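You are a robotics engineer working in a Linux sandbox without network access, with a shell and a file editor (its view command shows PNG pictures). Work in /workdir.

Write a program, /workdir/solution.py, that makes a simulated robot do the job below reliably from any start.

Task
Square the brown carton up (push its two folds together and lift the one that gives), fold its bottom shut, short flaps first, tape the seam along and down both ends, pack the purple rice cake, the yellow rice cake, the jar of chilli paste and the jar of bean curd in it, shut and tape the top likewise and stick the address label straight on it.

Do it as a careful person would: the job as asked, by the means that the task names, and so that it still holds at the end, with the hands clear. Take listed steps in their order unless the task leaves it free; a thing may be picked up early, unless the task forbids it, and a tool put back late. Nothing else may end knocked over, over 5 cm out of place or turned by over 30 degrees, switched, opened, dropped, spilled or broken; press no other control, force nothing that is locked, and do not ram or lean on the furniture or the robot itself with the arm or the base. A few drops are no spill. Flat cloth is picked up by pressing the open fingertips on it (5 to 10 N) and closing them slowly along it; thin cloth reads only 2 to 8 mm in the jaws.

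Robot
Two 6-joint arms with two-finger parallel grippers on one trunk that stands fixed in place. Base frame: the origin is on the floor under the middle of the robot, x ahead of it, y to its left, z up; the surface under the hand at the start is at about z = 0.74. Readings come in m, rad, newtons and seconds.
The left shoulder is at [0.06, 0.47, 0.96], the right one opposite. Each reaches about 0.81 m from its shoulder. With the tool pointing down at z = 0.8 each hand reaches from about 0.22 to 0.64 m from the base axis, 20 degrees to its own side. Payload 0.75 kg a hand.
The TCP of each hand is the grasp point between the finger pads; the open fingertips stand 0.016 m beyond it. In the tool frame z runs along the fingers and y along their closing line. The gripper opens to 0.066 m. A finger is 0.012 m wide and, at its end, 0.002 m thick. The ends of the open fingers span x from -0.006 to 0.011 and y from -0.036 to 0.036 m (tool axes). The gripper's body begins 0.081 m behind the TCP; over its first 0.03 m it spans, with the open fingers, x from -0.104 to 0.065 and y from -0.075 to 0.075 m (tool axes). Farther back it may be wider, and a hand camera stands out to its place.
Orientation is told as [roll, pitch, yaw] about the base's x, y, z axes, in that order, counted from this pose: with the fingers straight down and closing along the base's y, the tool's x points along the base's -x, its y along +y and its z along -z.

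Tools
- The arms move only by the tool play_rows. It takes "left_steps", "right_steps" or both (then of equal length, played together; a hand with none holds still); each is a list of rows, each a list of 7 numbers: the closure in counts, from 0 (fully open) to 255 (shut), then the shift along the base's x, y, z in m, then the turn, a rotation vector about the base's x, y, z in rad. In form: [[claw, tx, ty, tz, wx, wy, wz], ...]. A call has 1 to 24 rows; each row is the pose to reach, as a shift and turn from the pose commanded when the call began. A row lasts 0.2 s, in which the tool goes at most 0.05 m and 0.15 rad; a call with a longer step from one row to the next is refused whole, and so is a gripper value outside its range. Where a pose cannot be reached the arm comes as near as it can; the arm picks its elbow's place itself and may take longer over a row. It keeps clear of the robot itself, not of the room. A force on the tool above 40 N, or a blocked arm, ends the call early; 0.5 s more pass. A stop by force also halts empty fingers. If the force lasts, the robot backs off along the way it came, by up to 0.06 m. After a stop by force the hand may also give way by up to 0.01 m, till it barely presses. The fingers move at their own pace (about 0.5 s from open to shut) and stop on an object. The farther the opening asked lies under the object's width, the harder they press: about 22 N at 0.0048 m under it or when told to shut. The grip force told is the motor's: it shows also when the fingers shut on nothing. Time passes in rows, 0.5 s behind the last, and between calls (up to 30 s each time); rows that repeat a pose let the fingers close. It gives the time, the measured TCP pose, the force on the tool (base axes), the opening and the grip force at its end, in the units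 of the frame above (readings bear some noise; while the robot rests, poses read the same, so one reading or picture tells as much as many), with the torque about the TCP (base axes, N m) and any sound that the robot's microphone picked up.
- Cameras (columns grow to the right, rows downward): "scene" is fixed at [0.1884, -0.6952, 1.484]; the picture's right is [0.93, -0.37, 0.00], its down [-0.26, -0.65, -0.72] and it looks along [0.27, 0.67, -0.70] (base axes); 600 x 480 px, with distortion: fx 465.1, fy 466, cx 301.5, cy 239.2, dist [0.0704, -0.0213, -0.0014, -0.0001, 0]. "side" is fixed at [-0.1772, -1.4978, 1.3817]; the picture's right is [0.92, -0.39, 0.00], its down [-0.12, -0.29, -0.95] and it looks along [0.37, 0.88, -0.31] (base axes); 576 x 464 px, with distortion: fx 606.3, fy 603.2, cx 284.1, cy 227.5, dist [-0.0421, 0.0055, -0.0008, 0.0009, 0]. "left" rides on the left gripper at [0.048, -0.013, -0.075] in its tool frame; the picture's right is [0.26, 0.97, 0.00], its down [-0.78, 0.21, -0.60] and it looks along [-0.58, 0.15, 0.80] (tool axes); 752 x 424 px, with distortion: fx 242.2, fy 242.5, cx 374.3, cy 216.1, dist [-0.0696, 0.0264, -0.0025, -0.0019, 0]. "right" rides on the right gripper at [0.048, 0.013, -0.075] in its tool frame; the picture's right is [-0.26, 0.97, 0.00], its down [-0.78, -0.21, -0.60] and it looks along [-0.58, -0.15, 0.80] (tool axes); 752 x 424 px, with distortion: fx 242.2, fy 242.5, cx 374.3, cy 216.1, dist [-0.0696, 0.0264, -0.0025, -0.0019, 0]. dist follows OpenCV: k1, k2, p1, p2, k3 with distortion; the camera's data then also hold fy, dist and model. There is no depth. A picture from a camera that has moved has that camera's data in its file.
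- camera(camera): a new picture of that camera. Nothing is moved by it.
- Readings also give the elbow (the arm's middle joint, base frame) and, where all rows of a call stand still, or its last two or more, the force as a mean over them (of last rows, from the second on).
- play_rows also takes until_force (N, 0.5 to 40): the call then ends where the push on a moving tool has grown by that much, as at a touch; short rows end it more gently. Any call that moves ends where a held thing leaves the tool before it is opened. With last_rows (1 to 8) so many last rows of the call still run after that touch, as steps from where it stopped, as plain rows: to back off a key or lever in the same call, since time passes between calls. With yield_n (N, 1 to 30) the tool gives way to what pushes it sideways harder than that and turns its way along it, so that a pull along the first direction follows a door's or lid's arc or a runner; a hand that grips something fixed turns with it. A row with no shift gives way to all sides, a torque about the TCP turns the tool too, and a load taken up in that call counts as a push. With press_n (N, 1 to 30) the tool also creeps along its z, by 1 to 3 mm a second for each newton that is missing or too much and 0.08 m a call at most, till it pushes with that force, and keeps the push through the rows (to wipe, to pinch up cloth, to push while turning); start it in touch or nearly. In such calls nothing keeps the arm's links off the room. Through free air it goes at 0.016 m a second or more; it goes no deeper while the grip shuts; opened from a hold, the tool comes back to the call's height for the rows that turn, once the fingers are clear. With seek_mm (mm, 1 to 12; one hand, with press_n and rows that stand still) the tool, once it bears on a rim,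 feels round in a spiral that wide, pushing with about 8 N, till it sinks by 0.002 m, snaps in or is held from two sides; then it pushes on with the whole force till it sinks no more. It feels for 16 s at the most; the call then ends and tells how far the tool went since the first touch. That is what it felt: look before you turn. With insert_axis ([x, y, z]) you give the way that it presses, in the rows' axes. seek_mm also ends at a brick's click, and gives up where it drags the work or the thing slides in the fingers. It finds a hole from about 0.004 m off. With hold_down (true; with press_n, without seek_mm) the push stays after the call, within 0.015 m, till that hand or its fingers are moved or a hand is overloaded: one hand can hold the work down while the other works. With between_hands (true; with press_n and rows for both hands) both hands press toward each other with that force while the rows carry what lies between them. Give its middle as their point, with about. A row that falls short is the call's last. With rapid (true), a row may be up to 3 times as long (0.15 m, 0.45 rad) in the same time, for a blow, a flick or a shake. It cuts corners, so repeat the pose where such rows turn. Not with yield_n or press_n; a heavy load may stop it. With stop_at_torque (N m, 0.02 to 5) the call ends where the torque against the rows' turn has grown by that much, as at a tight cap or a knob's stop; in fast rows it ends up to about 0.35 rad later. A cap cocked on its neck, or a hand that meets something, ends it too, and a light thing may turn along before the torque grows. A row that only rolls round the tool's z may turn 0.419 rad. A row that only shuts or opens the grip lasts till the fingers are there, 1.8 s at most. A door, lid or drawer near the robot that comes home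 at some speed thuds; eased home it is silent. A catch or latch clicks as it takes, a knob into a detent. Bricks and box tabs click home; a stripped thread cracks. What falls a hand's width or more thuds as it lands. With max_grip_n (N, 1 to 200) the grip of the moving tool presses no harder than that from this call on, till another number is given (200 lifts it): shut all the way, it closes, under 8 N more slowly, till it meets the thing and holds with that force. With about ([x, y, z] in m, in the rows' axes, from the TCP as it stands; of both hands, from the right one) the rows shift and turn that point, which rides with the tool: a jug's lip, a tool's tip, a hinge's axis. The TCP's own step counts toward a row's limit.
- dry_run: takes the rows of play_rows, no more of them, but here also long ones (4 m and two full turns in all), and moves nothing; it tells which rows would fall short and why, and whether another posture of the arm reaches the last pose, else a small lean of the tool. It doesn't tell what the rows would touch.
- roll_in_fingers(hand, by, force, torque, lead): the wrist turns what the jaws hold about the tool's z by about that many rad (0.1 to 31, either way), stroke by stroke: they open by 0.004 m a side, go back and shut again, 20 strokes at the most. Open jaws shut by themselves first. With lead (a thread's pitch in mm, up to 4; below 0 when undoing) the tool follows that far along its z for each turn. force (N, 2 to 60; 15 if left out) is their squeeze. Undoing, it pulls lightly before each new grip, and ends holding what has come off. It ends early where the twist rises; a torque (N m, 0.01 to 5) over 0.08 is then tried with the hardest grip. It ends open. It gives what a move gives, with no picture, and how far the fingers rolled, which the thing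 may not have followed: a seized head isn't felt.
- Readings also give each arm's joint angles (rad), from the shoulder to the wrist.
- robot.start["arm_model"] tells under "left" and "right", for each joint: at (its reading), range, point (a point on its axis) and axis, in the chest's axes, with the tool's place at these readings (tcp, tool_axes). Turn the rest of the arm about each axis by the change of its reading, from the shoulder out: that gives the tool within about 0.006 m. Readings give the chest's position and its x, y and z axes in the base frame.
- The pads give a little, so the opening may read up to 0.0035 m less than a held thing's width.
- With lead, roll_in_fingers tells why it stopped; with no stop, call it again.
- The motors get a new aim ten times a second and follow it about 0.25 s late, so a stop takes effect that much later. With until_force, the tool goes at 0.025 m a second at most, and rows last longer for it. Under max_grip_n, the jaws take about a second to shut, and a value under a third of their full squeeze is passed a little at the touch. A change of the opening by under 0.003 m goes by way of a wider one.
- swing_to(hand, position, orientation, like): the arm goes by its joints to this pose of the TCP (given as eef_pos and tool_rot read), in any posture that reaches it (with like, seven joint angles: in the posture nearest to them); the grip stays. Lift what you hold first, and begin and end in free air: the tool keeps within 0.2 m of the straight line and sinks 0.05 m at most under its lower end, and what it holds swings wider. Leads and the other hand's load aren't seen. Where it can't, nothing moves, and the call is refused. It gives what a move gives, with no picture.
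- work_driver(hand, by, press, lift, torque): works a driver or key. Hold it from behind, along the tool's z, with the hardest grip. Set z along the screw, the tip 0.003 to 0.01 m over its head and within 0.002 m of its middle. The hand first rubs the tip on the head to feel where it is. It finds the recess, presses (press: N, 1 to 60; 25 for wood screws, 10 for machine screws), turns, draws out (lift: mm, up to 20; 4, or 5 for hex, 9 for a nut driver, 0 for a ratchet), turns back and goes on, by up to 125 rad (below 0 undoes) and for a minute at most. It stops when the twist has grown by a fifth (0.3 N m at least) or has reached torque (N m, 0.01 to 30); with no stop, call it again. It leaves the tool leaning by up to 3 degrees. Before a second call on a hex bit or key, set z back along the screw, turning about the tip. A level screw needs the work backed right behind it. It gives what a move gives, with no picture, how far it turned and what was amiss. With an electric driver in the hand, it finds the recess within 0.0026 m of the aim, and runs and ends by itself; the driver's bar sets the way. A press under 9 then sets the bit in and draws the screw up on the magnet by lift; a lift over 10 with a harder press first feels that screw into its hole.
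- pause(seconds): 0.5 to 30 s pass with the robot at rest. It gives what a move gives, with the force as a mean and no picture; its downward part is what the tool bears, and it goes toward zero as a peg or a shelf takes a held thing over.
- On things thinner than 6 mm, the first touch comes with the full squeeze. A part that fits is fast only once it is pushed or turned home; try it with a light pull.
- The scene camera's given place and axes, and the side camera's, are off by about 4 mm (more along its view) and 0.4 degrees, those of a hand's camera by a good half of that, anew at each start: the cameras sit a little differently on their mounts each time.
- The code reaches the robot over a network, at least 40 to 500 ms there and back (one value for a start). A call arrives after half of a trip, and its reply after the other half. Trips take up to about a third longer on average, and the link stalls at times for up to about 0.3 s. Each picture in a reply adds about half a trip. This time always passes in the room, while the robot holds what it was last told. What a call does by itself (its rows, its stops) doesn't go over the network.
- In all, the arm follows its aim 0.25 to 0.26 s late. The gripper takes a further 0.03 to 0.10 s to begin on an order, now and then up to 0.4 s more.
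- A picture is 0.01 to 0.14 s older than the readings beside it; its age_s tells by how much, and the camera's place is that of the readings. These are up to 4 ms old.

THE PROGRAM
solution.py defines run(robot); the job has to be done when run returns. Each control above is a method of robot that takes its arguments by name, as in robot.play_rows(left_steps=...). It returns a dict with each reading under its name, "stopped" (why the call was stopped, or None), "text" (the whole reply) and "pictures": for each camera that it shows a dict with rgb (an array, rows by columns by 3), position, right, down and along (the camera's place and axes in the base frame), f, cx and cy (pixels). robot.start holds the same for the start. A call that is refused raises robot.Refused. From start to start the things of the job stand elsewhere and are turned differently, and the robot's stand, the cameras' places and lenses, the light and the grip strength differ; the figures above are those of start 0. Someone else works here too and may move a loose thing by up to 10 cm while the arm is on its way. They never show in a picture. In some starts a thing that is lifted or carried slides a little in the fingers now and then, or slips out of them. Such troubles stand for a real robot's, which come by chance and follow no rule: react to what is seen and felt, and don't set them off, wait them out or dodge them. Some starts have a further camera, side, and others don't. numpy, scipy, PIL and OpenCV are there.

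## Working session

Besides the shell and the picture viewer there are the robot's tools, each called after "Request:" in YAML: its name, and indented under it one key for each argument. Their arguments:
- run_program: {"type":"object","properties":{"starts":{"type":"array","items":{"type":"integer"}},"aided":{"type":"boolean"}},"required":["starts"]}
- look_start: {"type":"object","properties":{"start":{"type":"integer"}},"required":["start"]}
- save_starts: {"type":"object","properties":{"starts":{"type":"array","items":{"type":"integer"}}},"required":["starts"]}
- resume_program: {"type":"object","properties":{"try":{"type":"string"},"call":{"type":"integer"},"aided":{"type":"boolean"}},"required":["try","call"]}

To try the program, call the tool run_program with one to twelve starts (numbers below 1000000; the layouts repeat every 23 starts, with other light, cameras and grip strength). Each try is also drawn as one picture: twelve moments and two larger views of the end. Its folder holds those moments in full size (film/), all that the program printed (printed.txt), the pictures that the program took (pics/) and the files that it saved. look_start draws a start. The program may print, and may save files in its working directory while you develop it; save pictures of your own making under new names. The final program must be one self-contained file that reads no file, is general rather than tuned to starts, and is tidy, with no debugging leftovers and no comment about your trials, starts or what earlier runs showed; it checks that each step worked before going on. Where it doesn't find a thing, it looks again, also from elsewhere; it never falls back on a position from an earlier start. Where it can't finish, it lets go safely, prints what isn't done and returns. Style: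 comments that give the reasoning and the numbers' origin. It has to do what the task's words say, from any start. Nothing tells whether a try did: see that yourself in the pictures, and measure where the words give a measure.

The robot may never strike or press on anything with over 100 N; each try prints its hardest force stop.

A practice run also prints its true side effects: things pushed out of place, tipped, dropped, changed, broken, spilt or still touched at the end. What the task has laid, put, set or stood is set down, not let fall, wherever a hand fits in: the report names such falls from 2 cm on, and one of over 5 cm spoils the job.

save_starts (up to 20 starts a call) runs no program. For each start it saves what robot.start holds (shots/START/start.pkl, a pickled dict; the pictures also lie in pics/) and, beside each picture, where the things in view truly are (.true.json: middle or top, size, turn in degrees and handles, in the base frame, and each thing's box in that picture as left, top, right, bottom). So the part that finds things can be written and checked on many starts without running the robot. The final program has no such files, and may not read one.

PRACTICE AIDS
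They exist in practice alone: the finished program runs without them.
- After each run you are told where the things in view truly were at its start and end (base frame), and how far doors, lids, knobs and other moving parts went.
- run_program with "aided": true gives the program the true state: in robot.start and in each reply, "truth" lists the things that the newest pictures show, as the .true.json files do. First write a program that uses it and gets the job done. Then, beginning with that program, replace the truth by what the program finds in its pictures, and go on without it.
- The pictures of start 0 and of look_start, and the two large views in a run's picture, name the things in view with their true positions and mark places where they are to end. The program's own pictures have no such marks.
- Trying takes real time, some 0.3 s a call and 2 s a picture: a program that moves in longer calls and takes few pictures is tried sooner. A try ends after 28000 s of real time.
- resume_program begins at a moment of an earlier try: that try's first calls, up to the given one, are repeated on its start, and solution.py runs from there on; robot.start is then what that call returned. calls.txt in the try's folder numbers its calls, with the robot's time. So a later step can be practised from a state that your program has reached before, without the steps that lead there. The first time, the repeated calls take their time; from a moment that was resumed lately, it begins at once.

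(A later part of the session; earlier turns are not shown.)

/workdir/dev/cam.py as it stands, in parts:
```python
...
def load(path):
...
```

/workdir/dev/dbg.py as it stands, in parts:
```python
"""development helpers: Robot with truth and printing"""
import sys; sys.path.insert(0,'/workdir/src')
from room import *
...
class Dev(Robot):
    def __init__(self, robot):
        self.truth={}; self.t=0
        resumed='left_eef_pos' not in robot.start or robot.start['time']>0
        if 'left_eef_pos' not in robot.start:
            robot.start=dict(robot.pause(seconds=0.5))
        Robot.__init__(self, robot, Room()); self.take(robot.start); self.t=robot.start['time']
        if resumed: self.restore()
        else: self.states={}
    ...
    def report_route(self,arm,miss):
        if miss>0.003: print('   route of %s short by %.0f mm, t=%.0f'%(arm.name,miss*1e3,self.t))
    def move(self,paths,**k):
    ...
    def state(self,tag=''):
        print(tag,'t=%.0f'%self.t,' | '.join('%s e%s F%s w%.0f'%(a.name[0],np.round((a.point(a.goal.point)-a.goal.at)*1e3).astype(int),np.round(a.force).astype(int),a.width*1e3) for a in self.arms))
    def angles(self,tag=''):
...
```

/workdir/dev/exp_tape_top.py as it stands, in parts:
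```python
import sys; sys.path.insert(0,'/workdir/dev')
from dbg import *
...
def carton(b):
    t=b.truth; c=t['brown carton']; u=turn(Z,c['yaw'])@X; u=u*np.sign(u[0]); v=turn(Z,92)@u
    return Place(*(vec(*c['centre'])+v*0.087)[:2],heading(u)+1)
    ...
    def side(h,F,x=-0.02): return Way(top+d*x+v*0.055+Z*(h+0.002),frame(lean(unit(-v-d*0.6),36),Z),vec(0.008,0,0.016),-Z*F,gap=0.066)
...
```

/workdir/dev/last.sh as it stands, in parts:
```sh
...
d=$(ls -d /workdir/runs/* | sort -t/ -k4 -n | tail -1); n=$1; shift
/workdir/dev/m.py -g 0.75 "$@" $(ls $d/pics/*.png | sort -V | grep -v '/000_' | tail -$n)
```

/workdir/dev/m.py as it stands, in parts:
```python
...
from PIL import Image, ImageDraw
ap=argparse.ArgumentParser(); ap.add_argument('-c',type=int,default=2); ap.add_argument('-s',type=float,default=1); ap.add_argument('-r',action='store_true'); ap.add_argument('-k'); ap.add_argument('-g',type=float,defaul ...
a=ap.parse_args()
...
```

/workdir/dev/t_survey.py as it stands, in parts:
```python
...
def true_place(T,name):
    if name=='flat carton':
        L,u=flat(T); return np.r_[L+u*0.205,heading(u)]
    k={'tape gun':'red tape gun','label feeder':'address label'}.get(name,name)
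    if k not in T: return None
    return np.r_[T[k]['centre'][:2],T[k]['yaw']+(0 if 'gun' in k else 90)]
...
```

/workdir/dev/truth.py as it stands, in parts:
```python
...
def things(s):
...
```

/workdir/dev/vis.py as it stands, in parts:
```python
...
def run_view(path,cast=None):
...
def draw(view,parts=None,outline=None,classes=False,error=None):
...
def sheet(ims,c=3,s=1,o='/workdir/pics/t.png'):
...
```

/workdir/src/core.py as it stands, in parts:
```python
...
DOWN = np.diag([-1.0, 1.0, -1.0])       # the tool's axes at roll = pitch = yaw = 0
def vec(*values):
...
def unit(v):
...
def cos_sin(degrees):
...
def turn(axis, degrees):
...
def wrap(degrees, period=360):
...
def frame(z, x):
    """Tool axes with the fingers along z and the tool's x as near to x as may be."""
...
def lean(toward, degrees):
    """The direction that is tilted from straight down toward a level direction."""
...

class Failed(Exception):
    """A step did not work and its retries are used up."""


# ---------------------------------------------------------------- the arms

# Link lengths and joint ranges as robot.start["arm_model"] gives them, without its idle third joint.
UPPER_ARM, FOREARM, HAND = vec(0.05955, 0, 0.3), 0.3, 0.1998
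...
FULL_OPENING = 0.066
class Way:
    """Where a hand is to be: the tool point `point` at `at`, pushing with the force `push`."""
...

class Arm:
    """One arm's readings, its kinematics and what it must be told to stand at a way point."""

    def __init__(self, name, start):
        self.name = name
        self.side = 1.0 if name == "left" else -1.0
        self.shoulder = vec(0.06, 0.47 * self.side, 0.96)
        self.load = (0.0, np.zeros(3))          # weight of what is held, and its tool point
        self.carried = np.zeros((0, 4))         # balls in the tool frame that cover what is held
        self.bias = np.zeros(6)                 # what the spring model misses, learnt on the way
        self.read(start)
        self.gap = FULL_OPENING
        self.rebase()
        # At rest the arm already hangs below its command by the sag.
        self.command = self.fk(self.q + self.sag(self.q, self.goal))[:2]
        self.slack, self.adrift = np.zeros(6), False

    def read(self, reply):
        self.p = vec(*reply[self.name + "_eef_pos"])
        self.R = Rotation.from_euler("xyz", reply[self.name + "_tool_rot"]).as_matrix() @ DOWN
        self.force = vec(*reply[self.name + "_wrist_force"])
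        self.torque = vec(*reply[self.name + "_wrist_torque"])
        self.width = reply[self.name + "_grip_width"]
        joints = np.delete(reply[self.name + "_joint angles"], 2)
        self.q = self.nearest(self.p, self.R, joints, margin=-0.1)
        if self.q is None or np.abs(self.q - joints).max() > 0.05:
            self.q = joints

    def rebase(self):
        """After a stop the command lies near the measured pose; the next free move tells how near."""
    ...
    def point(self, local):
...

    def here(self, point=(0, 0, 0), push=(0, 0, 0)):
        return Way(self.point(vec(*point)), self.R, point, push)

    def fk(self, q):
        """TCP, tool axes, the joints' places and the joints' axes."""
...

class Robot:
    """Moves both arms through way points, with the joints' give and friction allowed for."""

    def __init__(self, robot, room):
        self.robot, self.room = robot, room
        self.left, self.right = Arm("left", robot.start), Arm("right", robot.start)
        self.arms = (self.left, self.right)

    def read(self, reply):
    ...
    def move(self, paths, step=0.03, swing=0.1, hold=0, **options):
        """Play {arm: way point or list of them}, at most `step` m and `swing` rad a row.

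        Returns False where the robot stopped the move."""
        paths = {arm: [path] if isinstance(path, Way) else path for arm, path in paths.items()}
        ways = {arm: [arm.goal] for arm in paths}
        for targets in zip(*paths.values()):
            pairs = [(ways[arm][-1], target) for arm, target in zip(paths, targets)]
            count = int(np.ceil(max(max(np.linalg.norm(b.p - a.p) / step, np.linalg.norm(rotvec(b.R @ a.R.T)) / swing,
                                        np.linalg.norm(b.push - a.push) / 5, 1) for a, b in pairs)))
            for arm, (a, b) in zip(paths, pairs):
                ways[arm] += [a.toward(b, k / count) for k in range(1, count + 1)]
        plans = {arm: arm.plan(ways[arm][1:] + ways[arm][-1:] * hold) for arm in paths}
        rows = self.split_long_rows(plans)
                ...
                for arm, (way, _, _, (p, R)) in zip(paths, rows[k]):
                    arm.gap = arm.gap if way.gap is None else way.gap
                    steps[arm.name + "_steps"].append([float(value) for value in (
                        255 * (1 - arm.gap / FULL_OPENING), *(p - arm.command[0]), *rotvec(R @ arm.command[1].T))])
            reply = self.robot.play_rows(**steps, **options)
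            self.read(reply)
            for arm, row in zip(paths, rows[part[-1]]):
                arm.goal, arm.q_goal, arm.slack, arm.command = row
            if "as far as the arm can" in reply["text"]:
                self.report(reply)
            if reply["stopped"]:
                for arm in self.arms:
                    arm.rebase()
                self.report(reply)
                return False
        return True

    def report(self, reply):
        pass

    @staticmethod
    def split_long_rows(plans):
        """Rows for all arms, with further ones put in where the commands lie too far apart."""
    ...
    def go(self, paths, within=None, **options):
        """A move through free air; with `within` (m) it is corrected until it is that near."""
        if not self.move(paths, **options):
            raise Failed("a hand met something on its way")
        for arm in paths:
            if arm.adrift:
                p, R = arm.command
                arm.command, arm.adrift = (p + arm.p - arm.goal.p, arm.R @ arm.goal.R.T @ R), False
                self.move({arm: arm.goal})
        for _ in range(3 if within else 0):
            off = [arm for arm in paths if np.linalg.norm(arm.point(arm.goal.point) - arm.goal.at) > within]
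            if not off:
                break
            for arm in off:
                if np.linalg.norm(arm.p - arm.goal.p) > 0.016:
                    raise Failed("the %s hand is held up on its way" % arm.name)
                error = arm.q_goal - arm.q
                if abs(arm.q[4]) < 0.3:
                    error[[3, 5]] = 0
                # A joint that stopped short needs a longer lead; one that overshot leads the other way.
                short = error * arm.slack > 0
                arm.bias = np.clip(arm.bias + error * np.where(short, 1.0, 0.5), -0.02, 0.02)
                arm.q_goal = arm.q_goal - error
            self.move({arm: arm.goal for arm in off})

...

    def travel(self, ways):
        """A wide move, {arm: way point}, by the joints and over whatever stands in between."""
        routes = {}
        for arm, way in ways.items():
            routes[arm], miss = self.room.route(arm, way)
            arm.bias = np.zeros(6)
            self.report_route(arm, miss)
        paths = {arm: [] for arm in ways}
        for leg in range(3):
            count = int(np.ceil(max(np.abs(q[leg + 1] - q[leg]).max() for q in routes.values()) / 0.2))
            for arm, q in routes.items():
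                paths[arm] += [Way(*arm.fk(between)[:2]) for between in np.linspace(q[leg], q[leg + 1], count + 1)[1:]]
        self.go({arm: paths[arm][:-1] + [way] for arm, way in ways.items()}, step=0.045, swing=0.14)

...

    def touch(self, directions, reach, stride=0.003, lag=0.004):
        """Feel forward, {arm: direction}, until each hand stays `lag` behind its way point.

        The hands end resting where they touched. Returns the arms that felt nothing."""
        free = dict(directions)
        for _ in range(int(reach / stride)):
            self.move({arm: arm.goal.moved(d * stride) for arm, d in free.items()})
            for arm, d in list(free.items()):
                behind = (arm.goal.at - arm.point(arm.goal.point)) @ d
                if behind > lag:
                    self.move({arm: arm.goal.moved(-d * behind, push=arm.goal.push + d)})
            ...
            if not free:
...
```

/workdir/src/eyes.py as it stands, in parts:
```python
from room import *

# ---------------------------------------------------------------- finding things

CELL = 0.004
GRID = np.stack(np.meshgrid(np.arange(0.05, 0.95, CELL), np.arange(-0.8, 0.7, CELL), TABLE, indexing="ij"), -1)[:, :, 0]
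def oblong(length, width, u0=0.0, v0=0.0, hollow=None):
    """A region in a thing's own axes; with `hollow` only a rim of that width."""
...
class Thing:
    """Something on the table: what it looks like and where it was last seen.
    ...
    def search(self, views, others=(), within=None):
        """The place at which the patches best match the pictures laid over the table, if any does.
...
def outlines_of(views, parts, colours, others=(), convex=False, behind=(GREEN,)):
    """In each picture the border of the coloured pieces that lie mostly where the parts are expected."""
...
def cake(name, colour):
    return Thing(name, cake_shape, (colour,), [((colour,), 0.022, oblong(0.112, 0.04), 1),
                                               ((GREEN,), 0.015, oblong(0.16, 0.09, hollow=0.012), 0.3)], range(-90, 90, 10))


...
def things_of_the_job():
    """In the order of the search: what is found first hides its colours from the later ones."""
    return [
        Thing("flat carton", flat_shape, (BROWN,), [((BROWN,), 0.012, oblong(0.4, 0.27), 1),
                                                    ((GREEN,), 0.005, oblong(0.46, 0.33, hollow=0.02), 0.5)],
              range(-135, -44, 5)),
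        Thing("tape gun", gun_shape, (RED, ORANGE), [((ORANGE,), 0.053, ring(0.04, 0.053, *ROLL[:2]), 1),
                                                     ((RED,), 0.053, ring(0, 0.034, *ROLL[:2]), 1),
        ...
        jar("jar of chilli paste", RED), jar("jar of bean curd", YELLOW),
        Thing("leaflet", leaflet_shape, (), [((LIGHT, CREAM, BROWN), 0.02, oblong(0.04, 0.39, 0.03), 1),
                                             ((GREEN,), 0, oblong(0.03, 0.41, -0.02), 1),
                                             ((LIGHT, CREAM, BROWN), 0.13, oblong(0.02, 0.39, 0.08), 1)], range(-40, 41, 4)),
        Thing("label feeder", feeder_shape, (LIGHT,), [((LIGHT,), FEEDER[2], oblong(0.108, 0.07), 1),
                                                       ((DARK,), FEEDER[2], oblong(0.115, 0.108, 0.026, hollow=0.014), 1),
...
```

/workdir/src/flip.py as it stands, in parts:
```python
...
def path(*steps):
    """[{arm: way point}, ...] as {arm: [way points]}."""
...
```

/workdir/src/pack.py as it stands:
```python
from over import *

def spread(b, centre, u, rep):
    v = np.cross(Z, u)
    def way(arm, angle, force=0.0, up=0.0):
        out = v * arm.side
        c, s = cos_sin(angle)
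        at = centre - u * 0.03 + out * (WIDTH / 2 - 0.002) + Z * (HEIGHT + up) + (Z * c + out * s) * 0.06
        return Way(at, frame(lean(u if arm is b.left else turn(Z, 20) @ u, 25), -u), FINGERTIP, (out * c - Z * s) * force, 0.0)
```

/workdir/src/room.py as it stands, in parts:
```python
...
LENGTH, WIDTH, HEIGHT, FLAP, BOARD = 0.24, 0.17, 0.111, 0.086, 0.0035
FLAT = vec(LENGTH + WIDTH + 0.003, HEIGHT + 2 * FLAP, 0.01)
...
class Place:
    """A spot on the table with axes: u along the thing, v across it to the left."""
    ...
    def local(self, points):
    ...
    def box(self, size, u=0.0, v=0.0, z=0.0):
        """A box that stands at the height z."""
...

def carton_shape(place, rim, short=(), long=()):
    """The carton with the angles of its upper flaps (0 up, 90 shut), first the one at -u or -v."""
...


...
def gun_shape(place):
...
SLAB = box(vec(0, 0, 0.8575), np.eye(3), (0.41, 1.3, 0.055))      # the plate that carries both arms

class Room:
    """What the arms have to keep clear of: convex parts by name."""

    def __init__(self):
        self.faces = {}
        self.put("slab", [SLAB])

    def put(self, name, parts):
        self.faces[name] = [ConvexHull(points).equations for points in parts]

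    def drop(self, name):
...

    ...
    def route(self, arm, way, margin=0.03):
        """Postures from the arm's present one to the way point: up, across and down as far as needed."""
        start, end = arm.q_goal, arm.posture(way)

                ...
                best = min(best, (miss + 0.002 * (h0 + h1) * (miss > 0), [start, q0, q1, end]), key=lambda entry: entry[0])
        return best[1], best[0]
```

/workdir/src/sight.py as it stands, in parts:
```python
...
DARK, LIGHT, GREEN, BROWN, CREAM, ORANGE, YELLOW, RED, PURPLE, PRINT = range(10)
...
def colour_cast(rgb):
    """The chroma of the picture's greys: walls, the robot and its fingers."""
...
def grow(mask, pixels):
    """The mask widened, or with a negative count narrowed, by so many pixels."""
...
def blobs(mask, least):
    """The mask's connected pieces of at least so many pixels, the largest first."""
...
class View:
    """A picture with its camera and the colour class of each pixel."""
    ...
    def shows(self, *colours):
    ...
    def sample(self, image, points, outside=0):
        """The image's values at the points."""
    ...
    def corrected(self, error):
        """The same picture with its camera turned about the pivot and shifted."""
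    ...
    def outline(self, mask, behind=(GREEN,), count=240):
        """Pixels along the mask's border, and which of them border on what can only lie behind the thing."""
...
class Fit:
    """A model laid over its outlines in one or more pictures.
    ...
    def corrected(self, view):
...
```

View /workdir/pics/t.png

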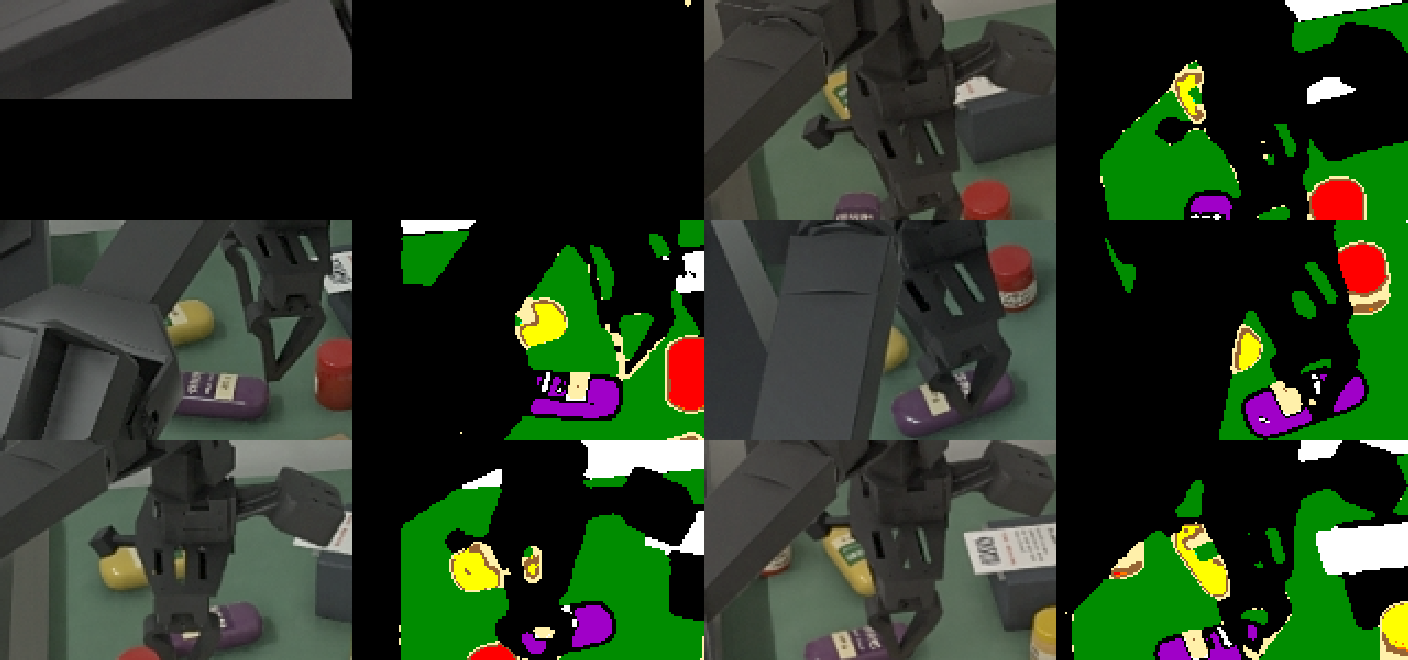

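```bash
cd /workdir && python3 - <<'E'
s=open('src/core.py').read()
s=s.replace('''class Failed(Exception):
    """A step did not work and its retries are used up."""
''','''class Failed(Exception):
    """A step did not work."""


class Slipped(Failed):
    """What a hand held has left it."""
''')
s=s.replace('''        self.load = (0.0, np.zeros(3))          # weight of what is held, and its tool point
        self.carried = np.zeros((0, 4))         # balls in the tool frame that cover what is held
''','''        self.empty()
''')
s=s.replace('''    def read(self, reply):
        self.p = vec(''','''    def carry(self, weight, centre, points):
        """Take note of a load: its weight, its centre and the points that span it, in the tool frame."""
        self.load, self.carried = (weight, centre), np.column_stack([points, np.zeros(len(points))])

    def empty(self):
        self.carry(0.0, np.zeros(3), np.zeros((0, 3)))

    def read(self, reply):
        self.p = vec(''')
s=s.replace('''    def here(self, point=(0, 0, 0), push=(0, 0, 0)):
        return Way(self.point(vec(*point)), self.R, point, push)
''','''    def behind(self):
        """By how much the hand has stayed behind its way point."""
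        return self.goal.at - self.point(self.goal.point)
''')
s=s.replace('''            if "as far as the arm can" in reply["text"]:
                self.report(reply)
            if reply["stopped"]:
                for arm in self.arms:
                    arm.rebase()
                self.report(reply)
                return False
        return True

    def report(self, reply):
        pass
''','''            if reply["stopped"]:
                for arm in self.arms:
                    arm.rebase()
            for arm in self.arms:
                # Everything that is carried is at least 0.02 m thick.
                if arm.load[0] and arm.width < 0.008:
                    arm.empty()
                    raise Slipped("the %s hand lost what it held" % arm.name)
            if reply["stopped"]:
                return False
        return True
''')
s=s.replace('''        paths = {arm: [path] if isinstance(path, Way) else path for arm, path in paths.items()}
        ways =''','''        paths = listed(paths)
        ways =''')
s=s.replace('''        """Play {arm: way point or list of them}, at most''','''        """Play the paths, at most''')
s=s.replace('''class Arm:
''','''def listed(paths):
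    """{arm: way point}, {arm: [way points]} or [{arm: way point}, ...] as {arm: [way points]}."""
    if isinstance(paths, list):
        return {arm: [ways[arm] for ways in paths] for arm in paths[0]}
    return {arm: [path] if isinstance(path, Way) else path for arm, path in paths.items()}


class Arm:
''')
s=s.replace('''        if not self.move(paths, **options):
            raise Failed("a hand met something on its way")
''','''        paths = listed(paths)
        if not self.move(paths, **options):
            raise Failed("a hand met something on its way")
''')
s=s.replace("np.linalg.norm(arm.point(arm.goal.point) - arm.goal.at) > within","np.linalg.norm(arm.behind()) > within")
s=s.replace("behind = (arm.goal.at - arm.point(arm.goal.point)) @ d","behind = arm.behind() @ d")
a=s.index('    def travel(self, ways):'); b=s.index('    def touch(')
s=s[:a]+'''    def travel(self, ways, pace=1.0):
        """A wide move, {arm: way point}, by the joints and over whatever stands in between."""
        for arm in self.arms:
            if arm not in ways:
                self.room.put("other arm", arm_shape(arm))
        routes = {arm: self.room.route(arm, way) for arm, way in ways.items()}
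        self.room.drop("other arm")
        paths = {arm: [] for arm in ways}
        for leg in range(3):
            count = int(np.ceil(max(np.abs(q[leg + 1] - q[leg]).max() for q in routes.values()) / 0.2))
            for arm, q in routes.items():
                paths[arm] += [Way(*arm.fk(between)[:2]) for between in np.linspace(q[leg], q[leg + 1], count + 1)[1:]]
                arm.bias = np.zeros(6)
        self.go({arm: paths[arm][:-1] + [way] for arm, way in ways.items()}, step=0.045 * pace, swing=0.14 * pace)

'''+s[b:]
# split: Robot goes after Room
i=s.index('class Robot:')
open('src/core.py','w').write(s[:i].rstrip()+'\n')
open('src/motion.py','w').write('from room import *\n\n# ---------------------------------------------------------------- moving\n\n'+s[i:].replace('''    def __init__(self, robot, room):
        self.robot, self.room = robot, room''','''    def __init__(self, robot):
        self.robot, self.room = robot, Room()'''))
s=open('src/room.py').read()
s=s.replace('''

class Room:
    """What the arms have to keep clear of: convex parts by name."""

    def __init__(self):
        self.faces = {}
        self.put("slab", [SLAB])
''','''

def arm_shape(arm):
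    """Boxes round the fingers, the hand and the forearm."""
    p, R, places, _ = arm.fk(arm.q)
    elbow, wrist = places[2:4]
    return [box(p - R[:, 2] * 0.03, R, (0.03, 0.09, 0.09)), box(p + R @ vec(-0.02, 0, -0.145), R, (0.17, 0.15, 0.13)),
            box((elbow + wrist) / 2, frame(wrist - elbow, X + Z), (0.06, 0.06, FOREARM + 0.06))]


class Room:
    """What the arms have to keep clear of: convex parts by name."""

    def __init__(self):
        self.faces = {}
        self.put("slab", [SLAB])

    def plus(self, name, parts):
        """A copy of the room with one thing more, or in another place."""
        room = copy.copy(self)
        room.faces = dict(self.faces)
        room.put(name, parts)
        return room
''')
s=s.replace("        return best[1], best[0]","        self.miss = best[0]\n        return best[1]")
s=s.replace('''def carton_shape(place, rim, short=(), long=()):''','''def tube_shape(place, angle):
    """The carton on its side, its walls raised to the angle; the place is the middle of the lower wall."""
    c, s = cos_sin(angle)
    return [vec(*[place.at(u + top * c, v, top * s + z) for u in (-LENGTH / 2 - 0.002, LENGTH / 2 + 0.002)
                  for v in (-FLAT[1] / 2, FLAT[1] / 2) for top, z in ((0, 0), (WIDTH, BOARD))])]


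def carton_shape(place, rim, short=(), long=()):''')
open('src/room.py','w').write(s)

s=open('src/eyes.py').read()
s=s.replace('from room import *','from motion import *')
s=s.replace('''    return Thing(name, cake_shape, (colour,), [((colour,), 0.022, oblong(0.112, 0.04), 1),
                                               ((GREEN,), 0.015, oblong(0.16, 0.09, hollow=0.012), 0.3)], range(-90, 90, 10))
''','''    """A band of print runs round its middle, so the ends count most."""
    return Thing(name, cake_shape, (colour,), [((colour,), 0.022, oblong(0.112, 0.04), 0.5),
                                               ((colour,), 0.022, oblong(0.026, 0.036, 0.043), 0.5),
                                               ((colour,), 0.022, oblong(0.026, 0.036, -0.043), 0.5),
                                               ((GREEN,), 0.015, oblong(0.16, 0.09, hollow=0.012), 0.3)], range(-90, 90, 10))
''')
s=s.replace('''        Thing("leaflet", leaflet_shape, (), [((LIGHT, CREAM, BROWN), 0.02, oblong(0.04, 0.39, 0.03), 1),
                                             ((GREEN,), 0, oblong(0.03, 0.41, -0.02), 1),
                                             ((LIGHT, CREAM, BROWN), 0.13, oblong(0.02, 0.39, 0.08), 1)], range(-40, 41, 4)),
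''','''        Thing("leaflet", leaflet_shape, (), [((LIGHT,), 0.015, oblong(0.03, 0.39, 0.02), 1),
                                             ((GREEN,), 0, oblong(0.03, 0.41, -0.02), 1),
                                             ((CREAM, BROWN), 0.13, oblong(0.08, 0.39, 0.08), 3)], range(-40, 41, 4)),
''')
s+='''

def gaze(target, toward, pitch, distance):
    """A way point from which the hand's camera has the target in the clear strip beside the fingers."""
    toward = unit(toward * vec(1, 1, 0))
    return Way(target, frame(lean(toward, pitch), -toward), (0.048 - 0.3 * (distance + 0.075), 0, distance), gap=FULL_OPENING)


class Carton:
    """The squared carton: its place, the height of its rim and the angles of its upper flaps."""

    def __init__(self, place, rim):
        self.place, self.rim, self.short, self.long = place, rim, (0, 0), (0, 0)

    def shape(self, x, y, yaw, *angles):
        return carton_shape(Place(x, y, yaw), self.rim, angles[:2], angles[2:])

    @property
    def values(self):
        return vec(*self.place.values, *self.short, *self.long)

    def at(self, u=0.0, v=0.0, z=0.0):
        """A point counted from the middle of the rim."""
        return self.place.at(u, v, self.rim + z)


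class Worker(Robot):
    """The robot with its cameras and what it knows of the things."""

    def __init__(self, robot):
        super().__init__(robot)
        self.casts = {name: colour_cast(picture["rgb"]) for name, picture in robot.start["pictures"].items()}
        self.scene_error = np.zeros(6)
        self.things = {thing.name: thing for thing in things_of_the_job()}
        self.flat, self.gun, self.feeder = (self.things[name] for name in ("flat carton", "tape gun", "label feeder"))
        self.goods = [thing for name, thing in self.things.items() if "cake" in name or "jar" in name]
        self.table = self.carton = None

    def view(self, name, arm=None):
        return View(self.robot.camera(camera=name)["pictures"][name], self.casts[name], arm)

    def look(self, *arms):
        """Pictures from the scene camera and from these hands."""
        return [self.view("scene").corrected(self.scene_error)] + [self.view(arm.name, arm) for arm in arms]

    def note(self, thing, place):
        thing.place = place
        if place:
            self.room.put(thing.name, thing.shape(place))
        else:
            self.room.drop(thing.name)

    def alike(self, thing):
        """The parts of other things that could be mistaken for this one."""
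        colours = set(thing.patches[0][0] + thing.colours) if thing.colours else {BROWN}
        return [part for other in self.things.values() if other is not thing and other.place
                and colours & set(other.colours) for part in other.shape(other.place)]

    def find(self, thing, views, within=None, trusted=None):
        """Search the pictures for the thing and fit its outline. Returns the fit, or None if it doesn't show."""
        others = self.alike(thing)
        place = thing.search(views, others, within)
        if place is None:
            return None
        if thing.colours:
            fit = thing.fit(views, place, others, trusted)
            if fit.support < 25 or fit.agreement < 0.5:
                return None
            place = Place(*fit.values)
        self.note(thing, place)
        return fit if thing.colours else True

    def survey(self):
        """Look over the table, from further poses until everything has been found."""
        views = [View(self.robot.start["pictures"]["scene"], self.casts["scene"])]
        for count, (x, y, pitch, yaw) in enumerate(((0.27, 0.33, 0, 0), (0.3, 0.3, 22, -12), (0.42, 0.42, -12, 0),
                                                    (0.3, 0.15, 10, 30), (0.4, 0.45, 15, -45))):
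            self.travel({arm: Way(vec(x, y * arm.side, 1.13), turn(Z, yaw * arm.side) @ turn(Y, -pitch) @ DOWN, gap=FULL_OPENING)
                         for arm in self.arms})
            views += [self.view(arm.name, arm) for arm in self.arms] + [self.view("scene")] * (count % 2)
            fit = count and self.find(self.flat, views)
            if not fit:
                continue
            # The large carton shows how each camera is off, so the small things agree between the pictures.
            aligned = [fit.corrected(view) for view in views]
            self.scene_error = fit.errors.get(views[0], self.scene_error)
            for thing in self.things.values():
                if thing is not self.flat:
                    self.note(thing, None)
            missing = [thing.name for thing in self.things.values() if thing is not self.flat and not self.find(thing, aligned)]
            if set(missing) <= {"leaflet"}:
                green = blobs(grow(np.any([view.sample(view.shows(GREEN), GRID, False) for view in aligned], axis=0), -2), 1000)
                self.table = ConvexHull(GRID[np.any(green, axis=0)][:, :2]).equations
                return
        raise Failed("not everything was found on the table")

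    def on_table(self, points):
        """How far the outermost point lies within the table's edge."""
        return -(points[:, :2] @ self.table[:, :2].T + self.table[:, 2]).max()

    def stand_back(self, target, heading_of_v=90):
        """Both hands go where their cameras see the target from either side."""
        across = turn(Z, heading_of_v) @ X
        self.travel({arm: gaze(target, X * 0.35 - across * arm.side, 17, 0.3) for arm in self.arms})

    def fit_carton(self, views, shape, guess, spread, trusted=None):
        """Fit a shape of the carton; if it isn't where it was, search from places round about."""
        gun = gun_shape(self.gun.place) if self.gun.place else ()
        best = None
        for dx, dy in ((0, 0), (0.06, 0), (-0.06, 0), (0, 0.06), (0, -0.06)):
            start = vec(guess[0] + dx, guess[1] + dy, *guess[2:])
            fit = Fit(shape, start, spread, outlines_of(views, shape(*start), (BROWN,), gun), trusted)
            best = max(best or fit, fit, key=lambda fit: fit.support)
            if best.support > 60 and best.agreement > 0.7:
                break
        if best.support < 40 or best.agreement < 0.5:
            raise Failed("the carton does not look as it should")
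        self.room.put("carton", best.parts)
        return best

    def see_carton(self, views=None, trusted=None):
        """Measure the carton's place and flaps; without pictures given, from poses that suit."""
        carton = self.carton
        if views is None:
            self.room.put("carton", carton.shape(*carton.values))
            self.stand_back(carton.at(z=-0.03))
            views = self.look(*self.arms)
        fit = self.fit_carton(views, carton.shape, carton.values, (0.02, 0.02, 5, 8, 8, 8, 8), trusted)
        carton.place, carton.short, carton.long = Place(*fit.values[:3]), fit.values[3:5], fit.values[5:]
        return fit
'''
open('src/eyes.py','w').write(s)
E
rm src/square.py src/flip.py src/fold.py src/over.py src/tape.py src/pack.py
cat > dev/harness.py <<'E'
"""development harness: logs against the truth, marks for resuming"""
import sys, os, pickle, traceback, time
sys.path[:0]=['/workdir/src','/workdir/dev']
from eyes import *
import eyes, motion
np.set_printoptions(precision=3, suppress=True, linewidth=200)
class Tap:
    """wraps the robot: keeps the time and the truth"""
    def __init__(s,robot):
        s._r=robot; s.start=robot.start; s.t=robot.start.get('time',0); s.truth={}; s.fresh={}; s.take(robot.start); s.Refused=getattr(robot,'Refused',Exception); s.calls=0
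    def take(s,r):
        for t in r.get('truth') or []: k=t['name'].replace('brown carton ',''); s.truth[k]=t; s.fresh[k]=s.t
    def __getattr__(s,name):
        def call(**k):
            r=getattr(s._r,name)(**k); s.t=r.get('time',s.t); s.take(r)
            if r.get('stopped'): print('   ! t=%.0f'%s.t,r['stopped'][:200])
            for l in r['text'].split('\n'):
                if 'as far as' in l: print('   ! t=%.0f'%s.t,l[:120])
            return r
        return call
TAP=None
def mm(e): return ','.join('%d'%round(x*1e3) for x in e)
def log(*a): print('%4.0f'%TAP.t,*a)
def now(k): return TAP.truth.get(k) if TAP.fresh.get(k,-9)>=TAP.t-0.01 else None
def true_place(name):
    if name=='flat carton':
        t=now('brown carton')
        if not t: return None
        return np.r_[(vec(*t['centre'])+turn(Z,t['yaw'])@X*0.085)[:2],t['yaw']]
    t=now({'tape gun':'red tape gun','label feeder':'address label'}.get(name,name))
    return t and np.r_[t['centre'][:2],t['yaw']+(0 if 'gun' in name else 90)]
def angles(): return ' '.join('%s=%.0f'%(''.join(w[0] for w in k.split()),v['now']) for k,v in sorted(TAP.truth.items()) if 'now' in v and now(k))
def state(w,tag=''): log(tag,' | '.join('%s e%s F%s w%.0f'%(a.name[0],mm(-a.behind()),np.round(a.force).astype(int),a.width*1e3) for a in w.arms))
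def save_picture(name,ims,c=3):
    import vis; vis.sheet(ims,c,1,name)
def install():
    find=Worker.find
    def logged_find(w,thing,views,within=None,trusted=None):
        f=find(w,thing,views,within,trusted); t=true_place(thing.name)
        if not f: log('find',thing.name,'NOT FOUND',t)
        elif VERBOSE[0] or within:
            p=thing.place.values
            log('find',thing.name,p.round(2),'' if t is None else 'err %s,%.0f'%(mm(p[:2]-t[:2]),0 if 'jar' in thing.name else wrap(p[2]-t[2],180)),'' if f is True else '%d/%.2f'%(f.support,f.agreement))
        return f
    Worker.find=logged_find
    fc=Worker.fit_carton
    def logged_fit(w,views,shape,guess,spread,trusted=None):
        try: f=fc(w,views,shape,guess,spread,trusted)
        except Failed: log('carton fit FAILED',guess,now('brown carton'),angles()); raise
        t=now('brown carton'); e=''
        if t:
            P=Place(*f.values[:3]); l=P.local(vec(*t['centre'])); e='true u%d v%d yaw%.0f tilt%d'%(l[0]*1e3,(l[1]-np.sign(l[1])*0.085*(t['tilt']>45))*1e3,wrap(t['yaw']-P.yaw,180),t['tilt'])
        log('carton',f.values[:2],f.values[2:].round(),'%d/%.2f'%(f.support,f.agreement),e,angles()); return f
    Worker.fit_carton=logged_fit
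    route=Room.route
    def logged_route(room,arm,way,*a,**k):
        r=route(room,arm,way,*a,**k)
        if room.miss>0.012: log('route of',arm.name,'short by %.0f mm'%(room.miss*1e3),'in',[f.name for f in traceback.extract_stack()[-6:-2] if f.name not in('<dictcomp>','travel')][-2:])
        return r
    Room.route=logged_route
VERBOSE=[True]
def run_stages(robot,stages,make,resume=None,until=None):
    """stages: [(name,function)]; resume=(run folder, stage name done)"""
    global TAP
    install(); marks={}
    if resume:
        marks=pickle.load(open('/workdir/%s/marks.pkl'%resume[0],'rb')); t,blob=marks[resume[1]]; w=loads(blob)
        TAP=w.robot=Tap(robot); TAP.t=t; names=[n for n,_ in stages]; stages=stages[names.index(resume[1])+1:]
    else:
        TAP=Tap(robot); w=make(TAP)
    for name,stage in stages:
        try: stage(w)
        except Exception as e:
            log('FAILED in',name,repr(e),*['%s:%d'%(os.path.basename(f.filename)[:-3],f.lineno) for f in traceback.extract_tb(e.__traceback__)][1:]); state(w)
            w.look(*w.arms); log(angles()); return w
        log('done',name); marks[name]=(TAP.t,dumps(w)); pickle.dump(marks,open('marks.pkl','wb'))
        if name==until: break
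    return w
def dumps(w):
    d=dict(w.__dict__); d.pop('robot'); d['things']={k:t.place for k,t in w.things.items()}
    for k in ('flat','gun','feeder','goods'): d.pop(k)
    return pickle.dumps(d)
def loads(blob):
    d=pickle.loads(blob); w=Worker.__new__(Worker); places=d.pop('things'); w.__dict__.update(d)
    w.things={t.name:t for t in things_of_the_job()}
    for k,p in places.items(): w.things[k].place=p
    w.flat,w.gun,w.feeder=(w.things[n] for n in ("flat carton","tape gun","label feeder")); w.goods=[t for n,t in w.things.items() if 'cake' in n or 'jar' in n]
    return w
E
cat > solution.py <<'E'
import sys; sys.path.insert(0,'/workdir/dev')
from harness import *
def run(robot):
    run_stages(robot,[('survey',Worker.survey)],Worker)
E
python3 -c "import solution"
```

```text
(no output)
```

Request:
run_program:
  starts: [1,12]
  aided: true

```text
start 1: the program ran to its end; ended at 6 s after 8 calls; force stops 0; side effects: none; picture: runs/067_start1/film.png
truly, at the start (base frame, m): brown carton middle [0.49, -0.014, 0.742], turned -104.0 degrees; purple rice cake middle [0.335, 0.185, 0.758], turned -87.0 degrees; brown carton inside top [0.442, -0.001, 0.828], turned -104.0 degrees; yellow rice cake middle [0.326, 0.344, 0.758], turned 178.0 degrees; jar of chilli paste middle [0.465, 0.172, 0.769], turned -90.0 degrees; jar of bean curd middle [0.539, 0.163, 0.769], turned -117.0 degrees; address label middle [0.515, 0.285, 0.815], turned -90.0 degrees; brown carton back bottom flap middle [0.352, -0.154, 0.752], turned to 0.0 degrees (shut 90.0, open 0.0); brown carton front bottom flap middle [0.394, 0.011, 0.742], turned to 0.0 degrees (shut 90.0, open 0.0); brown carton right bottom flap middle [0.347, -0.189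, 0.745], turned to -0.0 degrees (shut 90.0, open 0.0); brown carton left bottom flap middle [0.406, 0.044, 0.749], turned to 0.0 degrees (shut 90.0, open 0.0); brown carton back wall middle [0.447, -0.178, 0.752], turned to 178.0 degrees (shut 90.0, open 0.0); brown carton right wall middle [0.439, -0.213, 0.745], turned to 2.0 degrees (shut 90.0, open 0.0); brown carton left wall middle [0.498, 0.02, 0.749], turned to 2.0 degrees (shut 90.0, open 0.0); label feeder middle [0.541, 0.285, 0.777], turned -90.0 degrees; brown carton back top flap middle [0.543, -0.203, 0.752], turned to 0.0 degrees (shut 90.0, open 0.0)
truly, at the end (base frame, m): brown carton middle [0.49, -0.014, 0.742], turned -104.0 degrees; purple rice cake middle [0.335, 0.185, 0.758], turned -87.0 degrees; brown carton inside top [0.442, -0.001, 0.828], turned -104.0 degrees; yellow rice cake middle [0.326, 0.344, 0.758], turned 178.0 degrees; jar of chilli paste middle [0.465, 0.172, 0.769], turned -90.0 degrees; jar of bean curd middle [0.539, 0.163, 0.769], turned -117.0 degrees; address label middle [0.515, 0.285, 0.815], turned -90.0 degrees; brown carton right bottom flap middle [0.347, -0.189, 0.745], turned to -0.0 degrees (shut 90.0, open 0.0); brown carton back bottom flap middle [0.352, -0.154, 0.752], turned to 0.0 degrees (shut 90.0, open 0.0); red tape gun middle [0.424, -0.426, 0.769], turned 10.0 degrees; brown carton right wall middle [0.439, -0.213, 0.745], turned to 2.0 degrees (shut 90.0, open 0.0); brown carton back wall middle [0.447, -0.178, 0.752], turned to 178.0 degrees (shut 90.0, open 0.0); label feeder middle [0.541, 0.285, 0.777], turned -90.0 degrees
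truly, parts that move: brown carton back bottom flap turns from 90 (shut) to 0 (open) degrees: 0 at the start, 0 to 0 on the way, 0 at the end; brown carton front bottom flap turns from 90 (shut) to 0 (open) degrees: 0 at the start, 0 to 0 on the way, 0 at the end; brown carton right bottom flap turns from 90 (shut) to 0 (open) degrees: -0 at the start, -0 to -0 on the way, -0 at the end; brown carton left bottom flap turns from 90 (shut) to 0 (open) degrees: 0 at the start, 0 to 0 on the way, 0 at the end; brown carton back wall turns from 90 (shut) to 0 (open) degrees: 178 at the start, 178 to 178 on the way, 178 at the end; brown carton right wall turns from 90 (shut) to 0 (open) degrees: 2 at the start, 2 to 2 on the way, 2 at the end; brown carton left wall turns from 90 (shut) to 0 (open) degrees: 2 at the start, 2 to 2 on the way, 2 at the end; brown carton back top flap turns from 90 (shut) to 0 (open) degrees: 0 at the start, 0 to 0 on the way, 0 at the end
   5 find flat carton [   0.47   -0.1  -103.75] err -3,-1,0 779/0.89
   5 find tape gun [ 0.42 -0.43  9.84] err -4,-3,-0 515/0.81
   5 find purple rice cake [0.33 0.18 1.86] err -5,-3,-1 550/0.86
   5 find yellow rice cake [ 0.56  0.18 93.35] err 231,-164,5 158/0.76
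   5 find jar of chilli paste [ 0.47  0.17 -0.1 ] err 3,-4,0 224/0.90
   5 find jar of bean curd [ 0.3   0.3  -1.16] err -236,133,0 92/0.61
   5 find leaflet [ 0.68 -0.11  0.  ]  
   5 find label feeder [ 0.5   0.29 -3.42] err -18,3,-3 605/0.68
   5 done survey

start 12: the program ran to its end; ended at 5 s after 8 calls; force stops 0; side effects: none; picture: runs/067_start12/film.png
truly, at the start (base frame, m): brown carton middle [0.268, -0.081, 0.742], turned -84.0 degrees; purple rice cake middle [0.284, 0.106, 0.758], turned -84.0 degrees; brown carton inside top [0.219, -0.086, 0.828], turned -84.0 degrees; yellow rice cake middle [0.315, 0.249, 0.758], turned 160.0 degrees; jar of chilli paste middle [0.469, 0.104, 0.769], turned -98.0 degrees; jar of bean curd middle [0.545, -0.028, 0.769], turned -179.0 degrees; address label middle [0.549, 0.219, 0.815], turned -93.0 degrees; brown carton left top flap middle [0.359, -0.037, 0.749], turned to 0.0 degrees (shut 90.0, open 0.0); brown carton front top flap middle [0.367, -0.071, 0.742], turned to 0.0 degrees (shut 90.0, open 0.0); brown carton left wall middle [0.265, -0.046, 0.749], turned to 2.0 degrees (shut 90.0, open 0.0); brown carton back top flap middle [0.383, -0.24, 0.752], turned to 0.0 degrees (shut 90.0, open 0.0); brown carton left bottom flap middle [0.17, -0.056, 0.749], turned to 0.0 degrees (shut 90.0, open 0.0); brown carton back wall middle [0.285, -0.25, 0.752], turned to 178.0 degrees (shut 90.0, open 0.0); brown carton front bottom flap middle [0.17, -0.091, 0.742], turned to 0.0 degrees (shut 90.0, open 0.0); brown carton right top flap middle [0.383, -0.276, 0.745], turned to -0.0 degrees (shut 90.0, open 0.0); brown carton right wall middle [0.289, -0.285, 0.745], turned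 to 2.0 degrees (shut 90.0, open 0.0)
truly, at the end (base frame, m): purple rice cake middle [0.284, 0.106, 0.758], turned -84.0 degrees; brown carton inside top [0.219, -0.086, 0.828], turned -84.0 degrees; yellow rice cake middle [0.315, 0.249, 0.758], turned 160.0 degrees; jar of chilli paste middle [0.469, 0.104, 0.769], turned -98.0 degrees; jar of bean curd middle [0.545, -0.028, 0.769], turned -179.0 degrees; address label middle [0.549, 0.219, 0.815], turned -93.0 degrees; brown carton back wall middle [0.285, -0.25, 0.752], turned to 178.0 degrees (shut 90.0, open 0.0); brown carton right wall middle [0.289, -0.285, 0.745], turned to 2.0 degrees (shut 90.0, open 0.0); brown carton back top flap middle [0.383, -0.24, 0.752], turned to 0.0 degrees (shut 90.0, open 0.0); brown carton right top flap middle [0.383, -0.276, 0.745], turned to -0.0 degrees (shut 90.0, open 0.0); brown carton back bottom flap middle [0.187, -0.26, 0.752], turned to 0.0 degrees (shut 90.0, open 0.0); brown carton right bottom flap middle [0.194, -0.295, 0.745], turned to -0.0 degrees (shut 90.0, open 0.0)
truly, parts that move: brown carton left top flap turns from 90 (shut) to 0 (open) degrees: 0 at the start, 0 to 0 on the way, 0 at the end; brown carton front top flap turns from 90 (shut) to 0 (open) degrees: 0 at the start, 0 to 0 on the way, 0 at the end; brown carton left wall turns from 90 (shut) to 0 (open) degrees: 2 at the start, 2 to 2 on the way, 2 at the end; brown carton back top flap turns from 90 (shut) to 0 (open) degrees: 0 at the start, 0 to 0 on the way, 0 at the end; brown carton left bottom flap turns from 90 (shut) to 0 (open) degrees: 0 at the start, 0 to 0 on the way, 0 at the end; brown carton back wall turns from 90 (shut) to 0 (open) degrees: 178 at the start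, 178 to 178 on the way, 178 at the end; brown carton front bottom flap turns from 90 (shut) to 0 (open) degrees: 0 at the start, 0 to 0 on the way, 0 at the end; brown carton right top flap turns from 90 (shut) to 0 (open) degrees: -0 at the start, -0 to -0 on the way, -0 at the end
   5 find flat carton [  0.27  -0.15 -83.9 ] err -5,16,0 655/0.99
   5 find tape gun [ 0.47 -0.49 18.26]  612/0.91
   5 find purple rice cake [0.27 0.12 5.19] err -9,11,-1 520/0.99
   5 find yellow rice cake [ 0.3   0.27 69.86] err -10,24,-0 306/0.92
   5 find jar of chilli paste [0.46 0.12 7.93] err -5,17,0 334/0.97
   5 find jar of bean curd [ 0.54 -0.01  6.67] err -4,19,0 155/0.96
   5 find leaflet [ 0.6  -0.15  8.  ]  
   5 find label feeder [ 0.53  0.21 -4.49] err -23,-12,-1 655/0.86
   5 done survey
```

```bash
cd /workdir && cat > dev/show.py <<'E'
#!/usr/bin/env python3
"""show.py RUN_START pattern [n0 n1] [-c classes]: montage of a run's pictures"""
import sys,glob,os; sys.path[:0]=['/workdir/dev']
from vis import *
import argparse
ap=argparse.ArgumentParser(); ap.add_argument('run'); ap.add_argument('n',nargs='*'); ap.add_argument('-c',type=int,default=3); ap.add_argument('-s',type=float,default=0.65); ap.add_argument('-k',action='store_true'); a=ap.parse_args()
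d=glob.glob('/workdir/runs/%s'%a.run.replace('_','_start'))[0]; fs=sorted(glob.glob(d+'/pics/*.png'),key=lambda f:int(os.path.basename(f).split('_')[0]))
if not a.n: print(' '.join(os.path.basename(f)[:-4].replace('_left','l').replace('_right','r').replace('_scene','s') for f in fs)); sys.exit()
sel=[]
for n in a.n:
    if ':' in n: sel+=fs[slice(*[int(x) if x else None for x in n.replace('m','-').split(':')])]
    else: sel+=[f for f in fs if int(os.path.basename(f).split('_')[0])==int(n)]
ims=[]
for f in sel:
    name=f.split('_')[-1]; first=[g for g in fs if g.endswith(name)][0]; v=run_view(f,colour_cast(cam.load(first)['rgb']))
    for k in (False,True)[:1+a.k]:
        im=np.ascontiguousarray(draw(v,classes=k)); cv2.putText(im,os.path.basename(f)[:-4],(4,18),0,0.6,(255,0,255),2); ims.append(im)
sheet(ims,a.c,a.s)
E
chmod +x dev/show.py; dev/show.py 067_1; dev/show.py 067_1 m5: -c 3 -s 0.6; cp pics/t.png pics/a.png; dev/show.py 067_12 m5: -c 3 -s 0.6; dev/m.py -c 1 pics/a.png pics/t.png
```

```text
000s 000l 000r 000_side 002l 003r 004s 006l 007r 008s
(576, 1353, 3)
(576, 1353, 3)
(1353, 1152)
```

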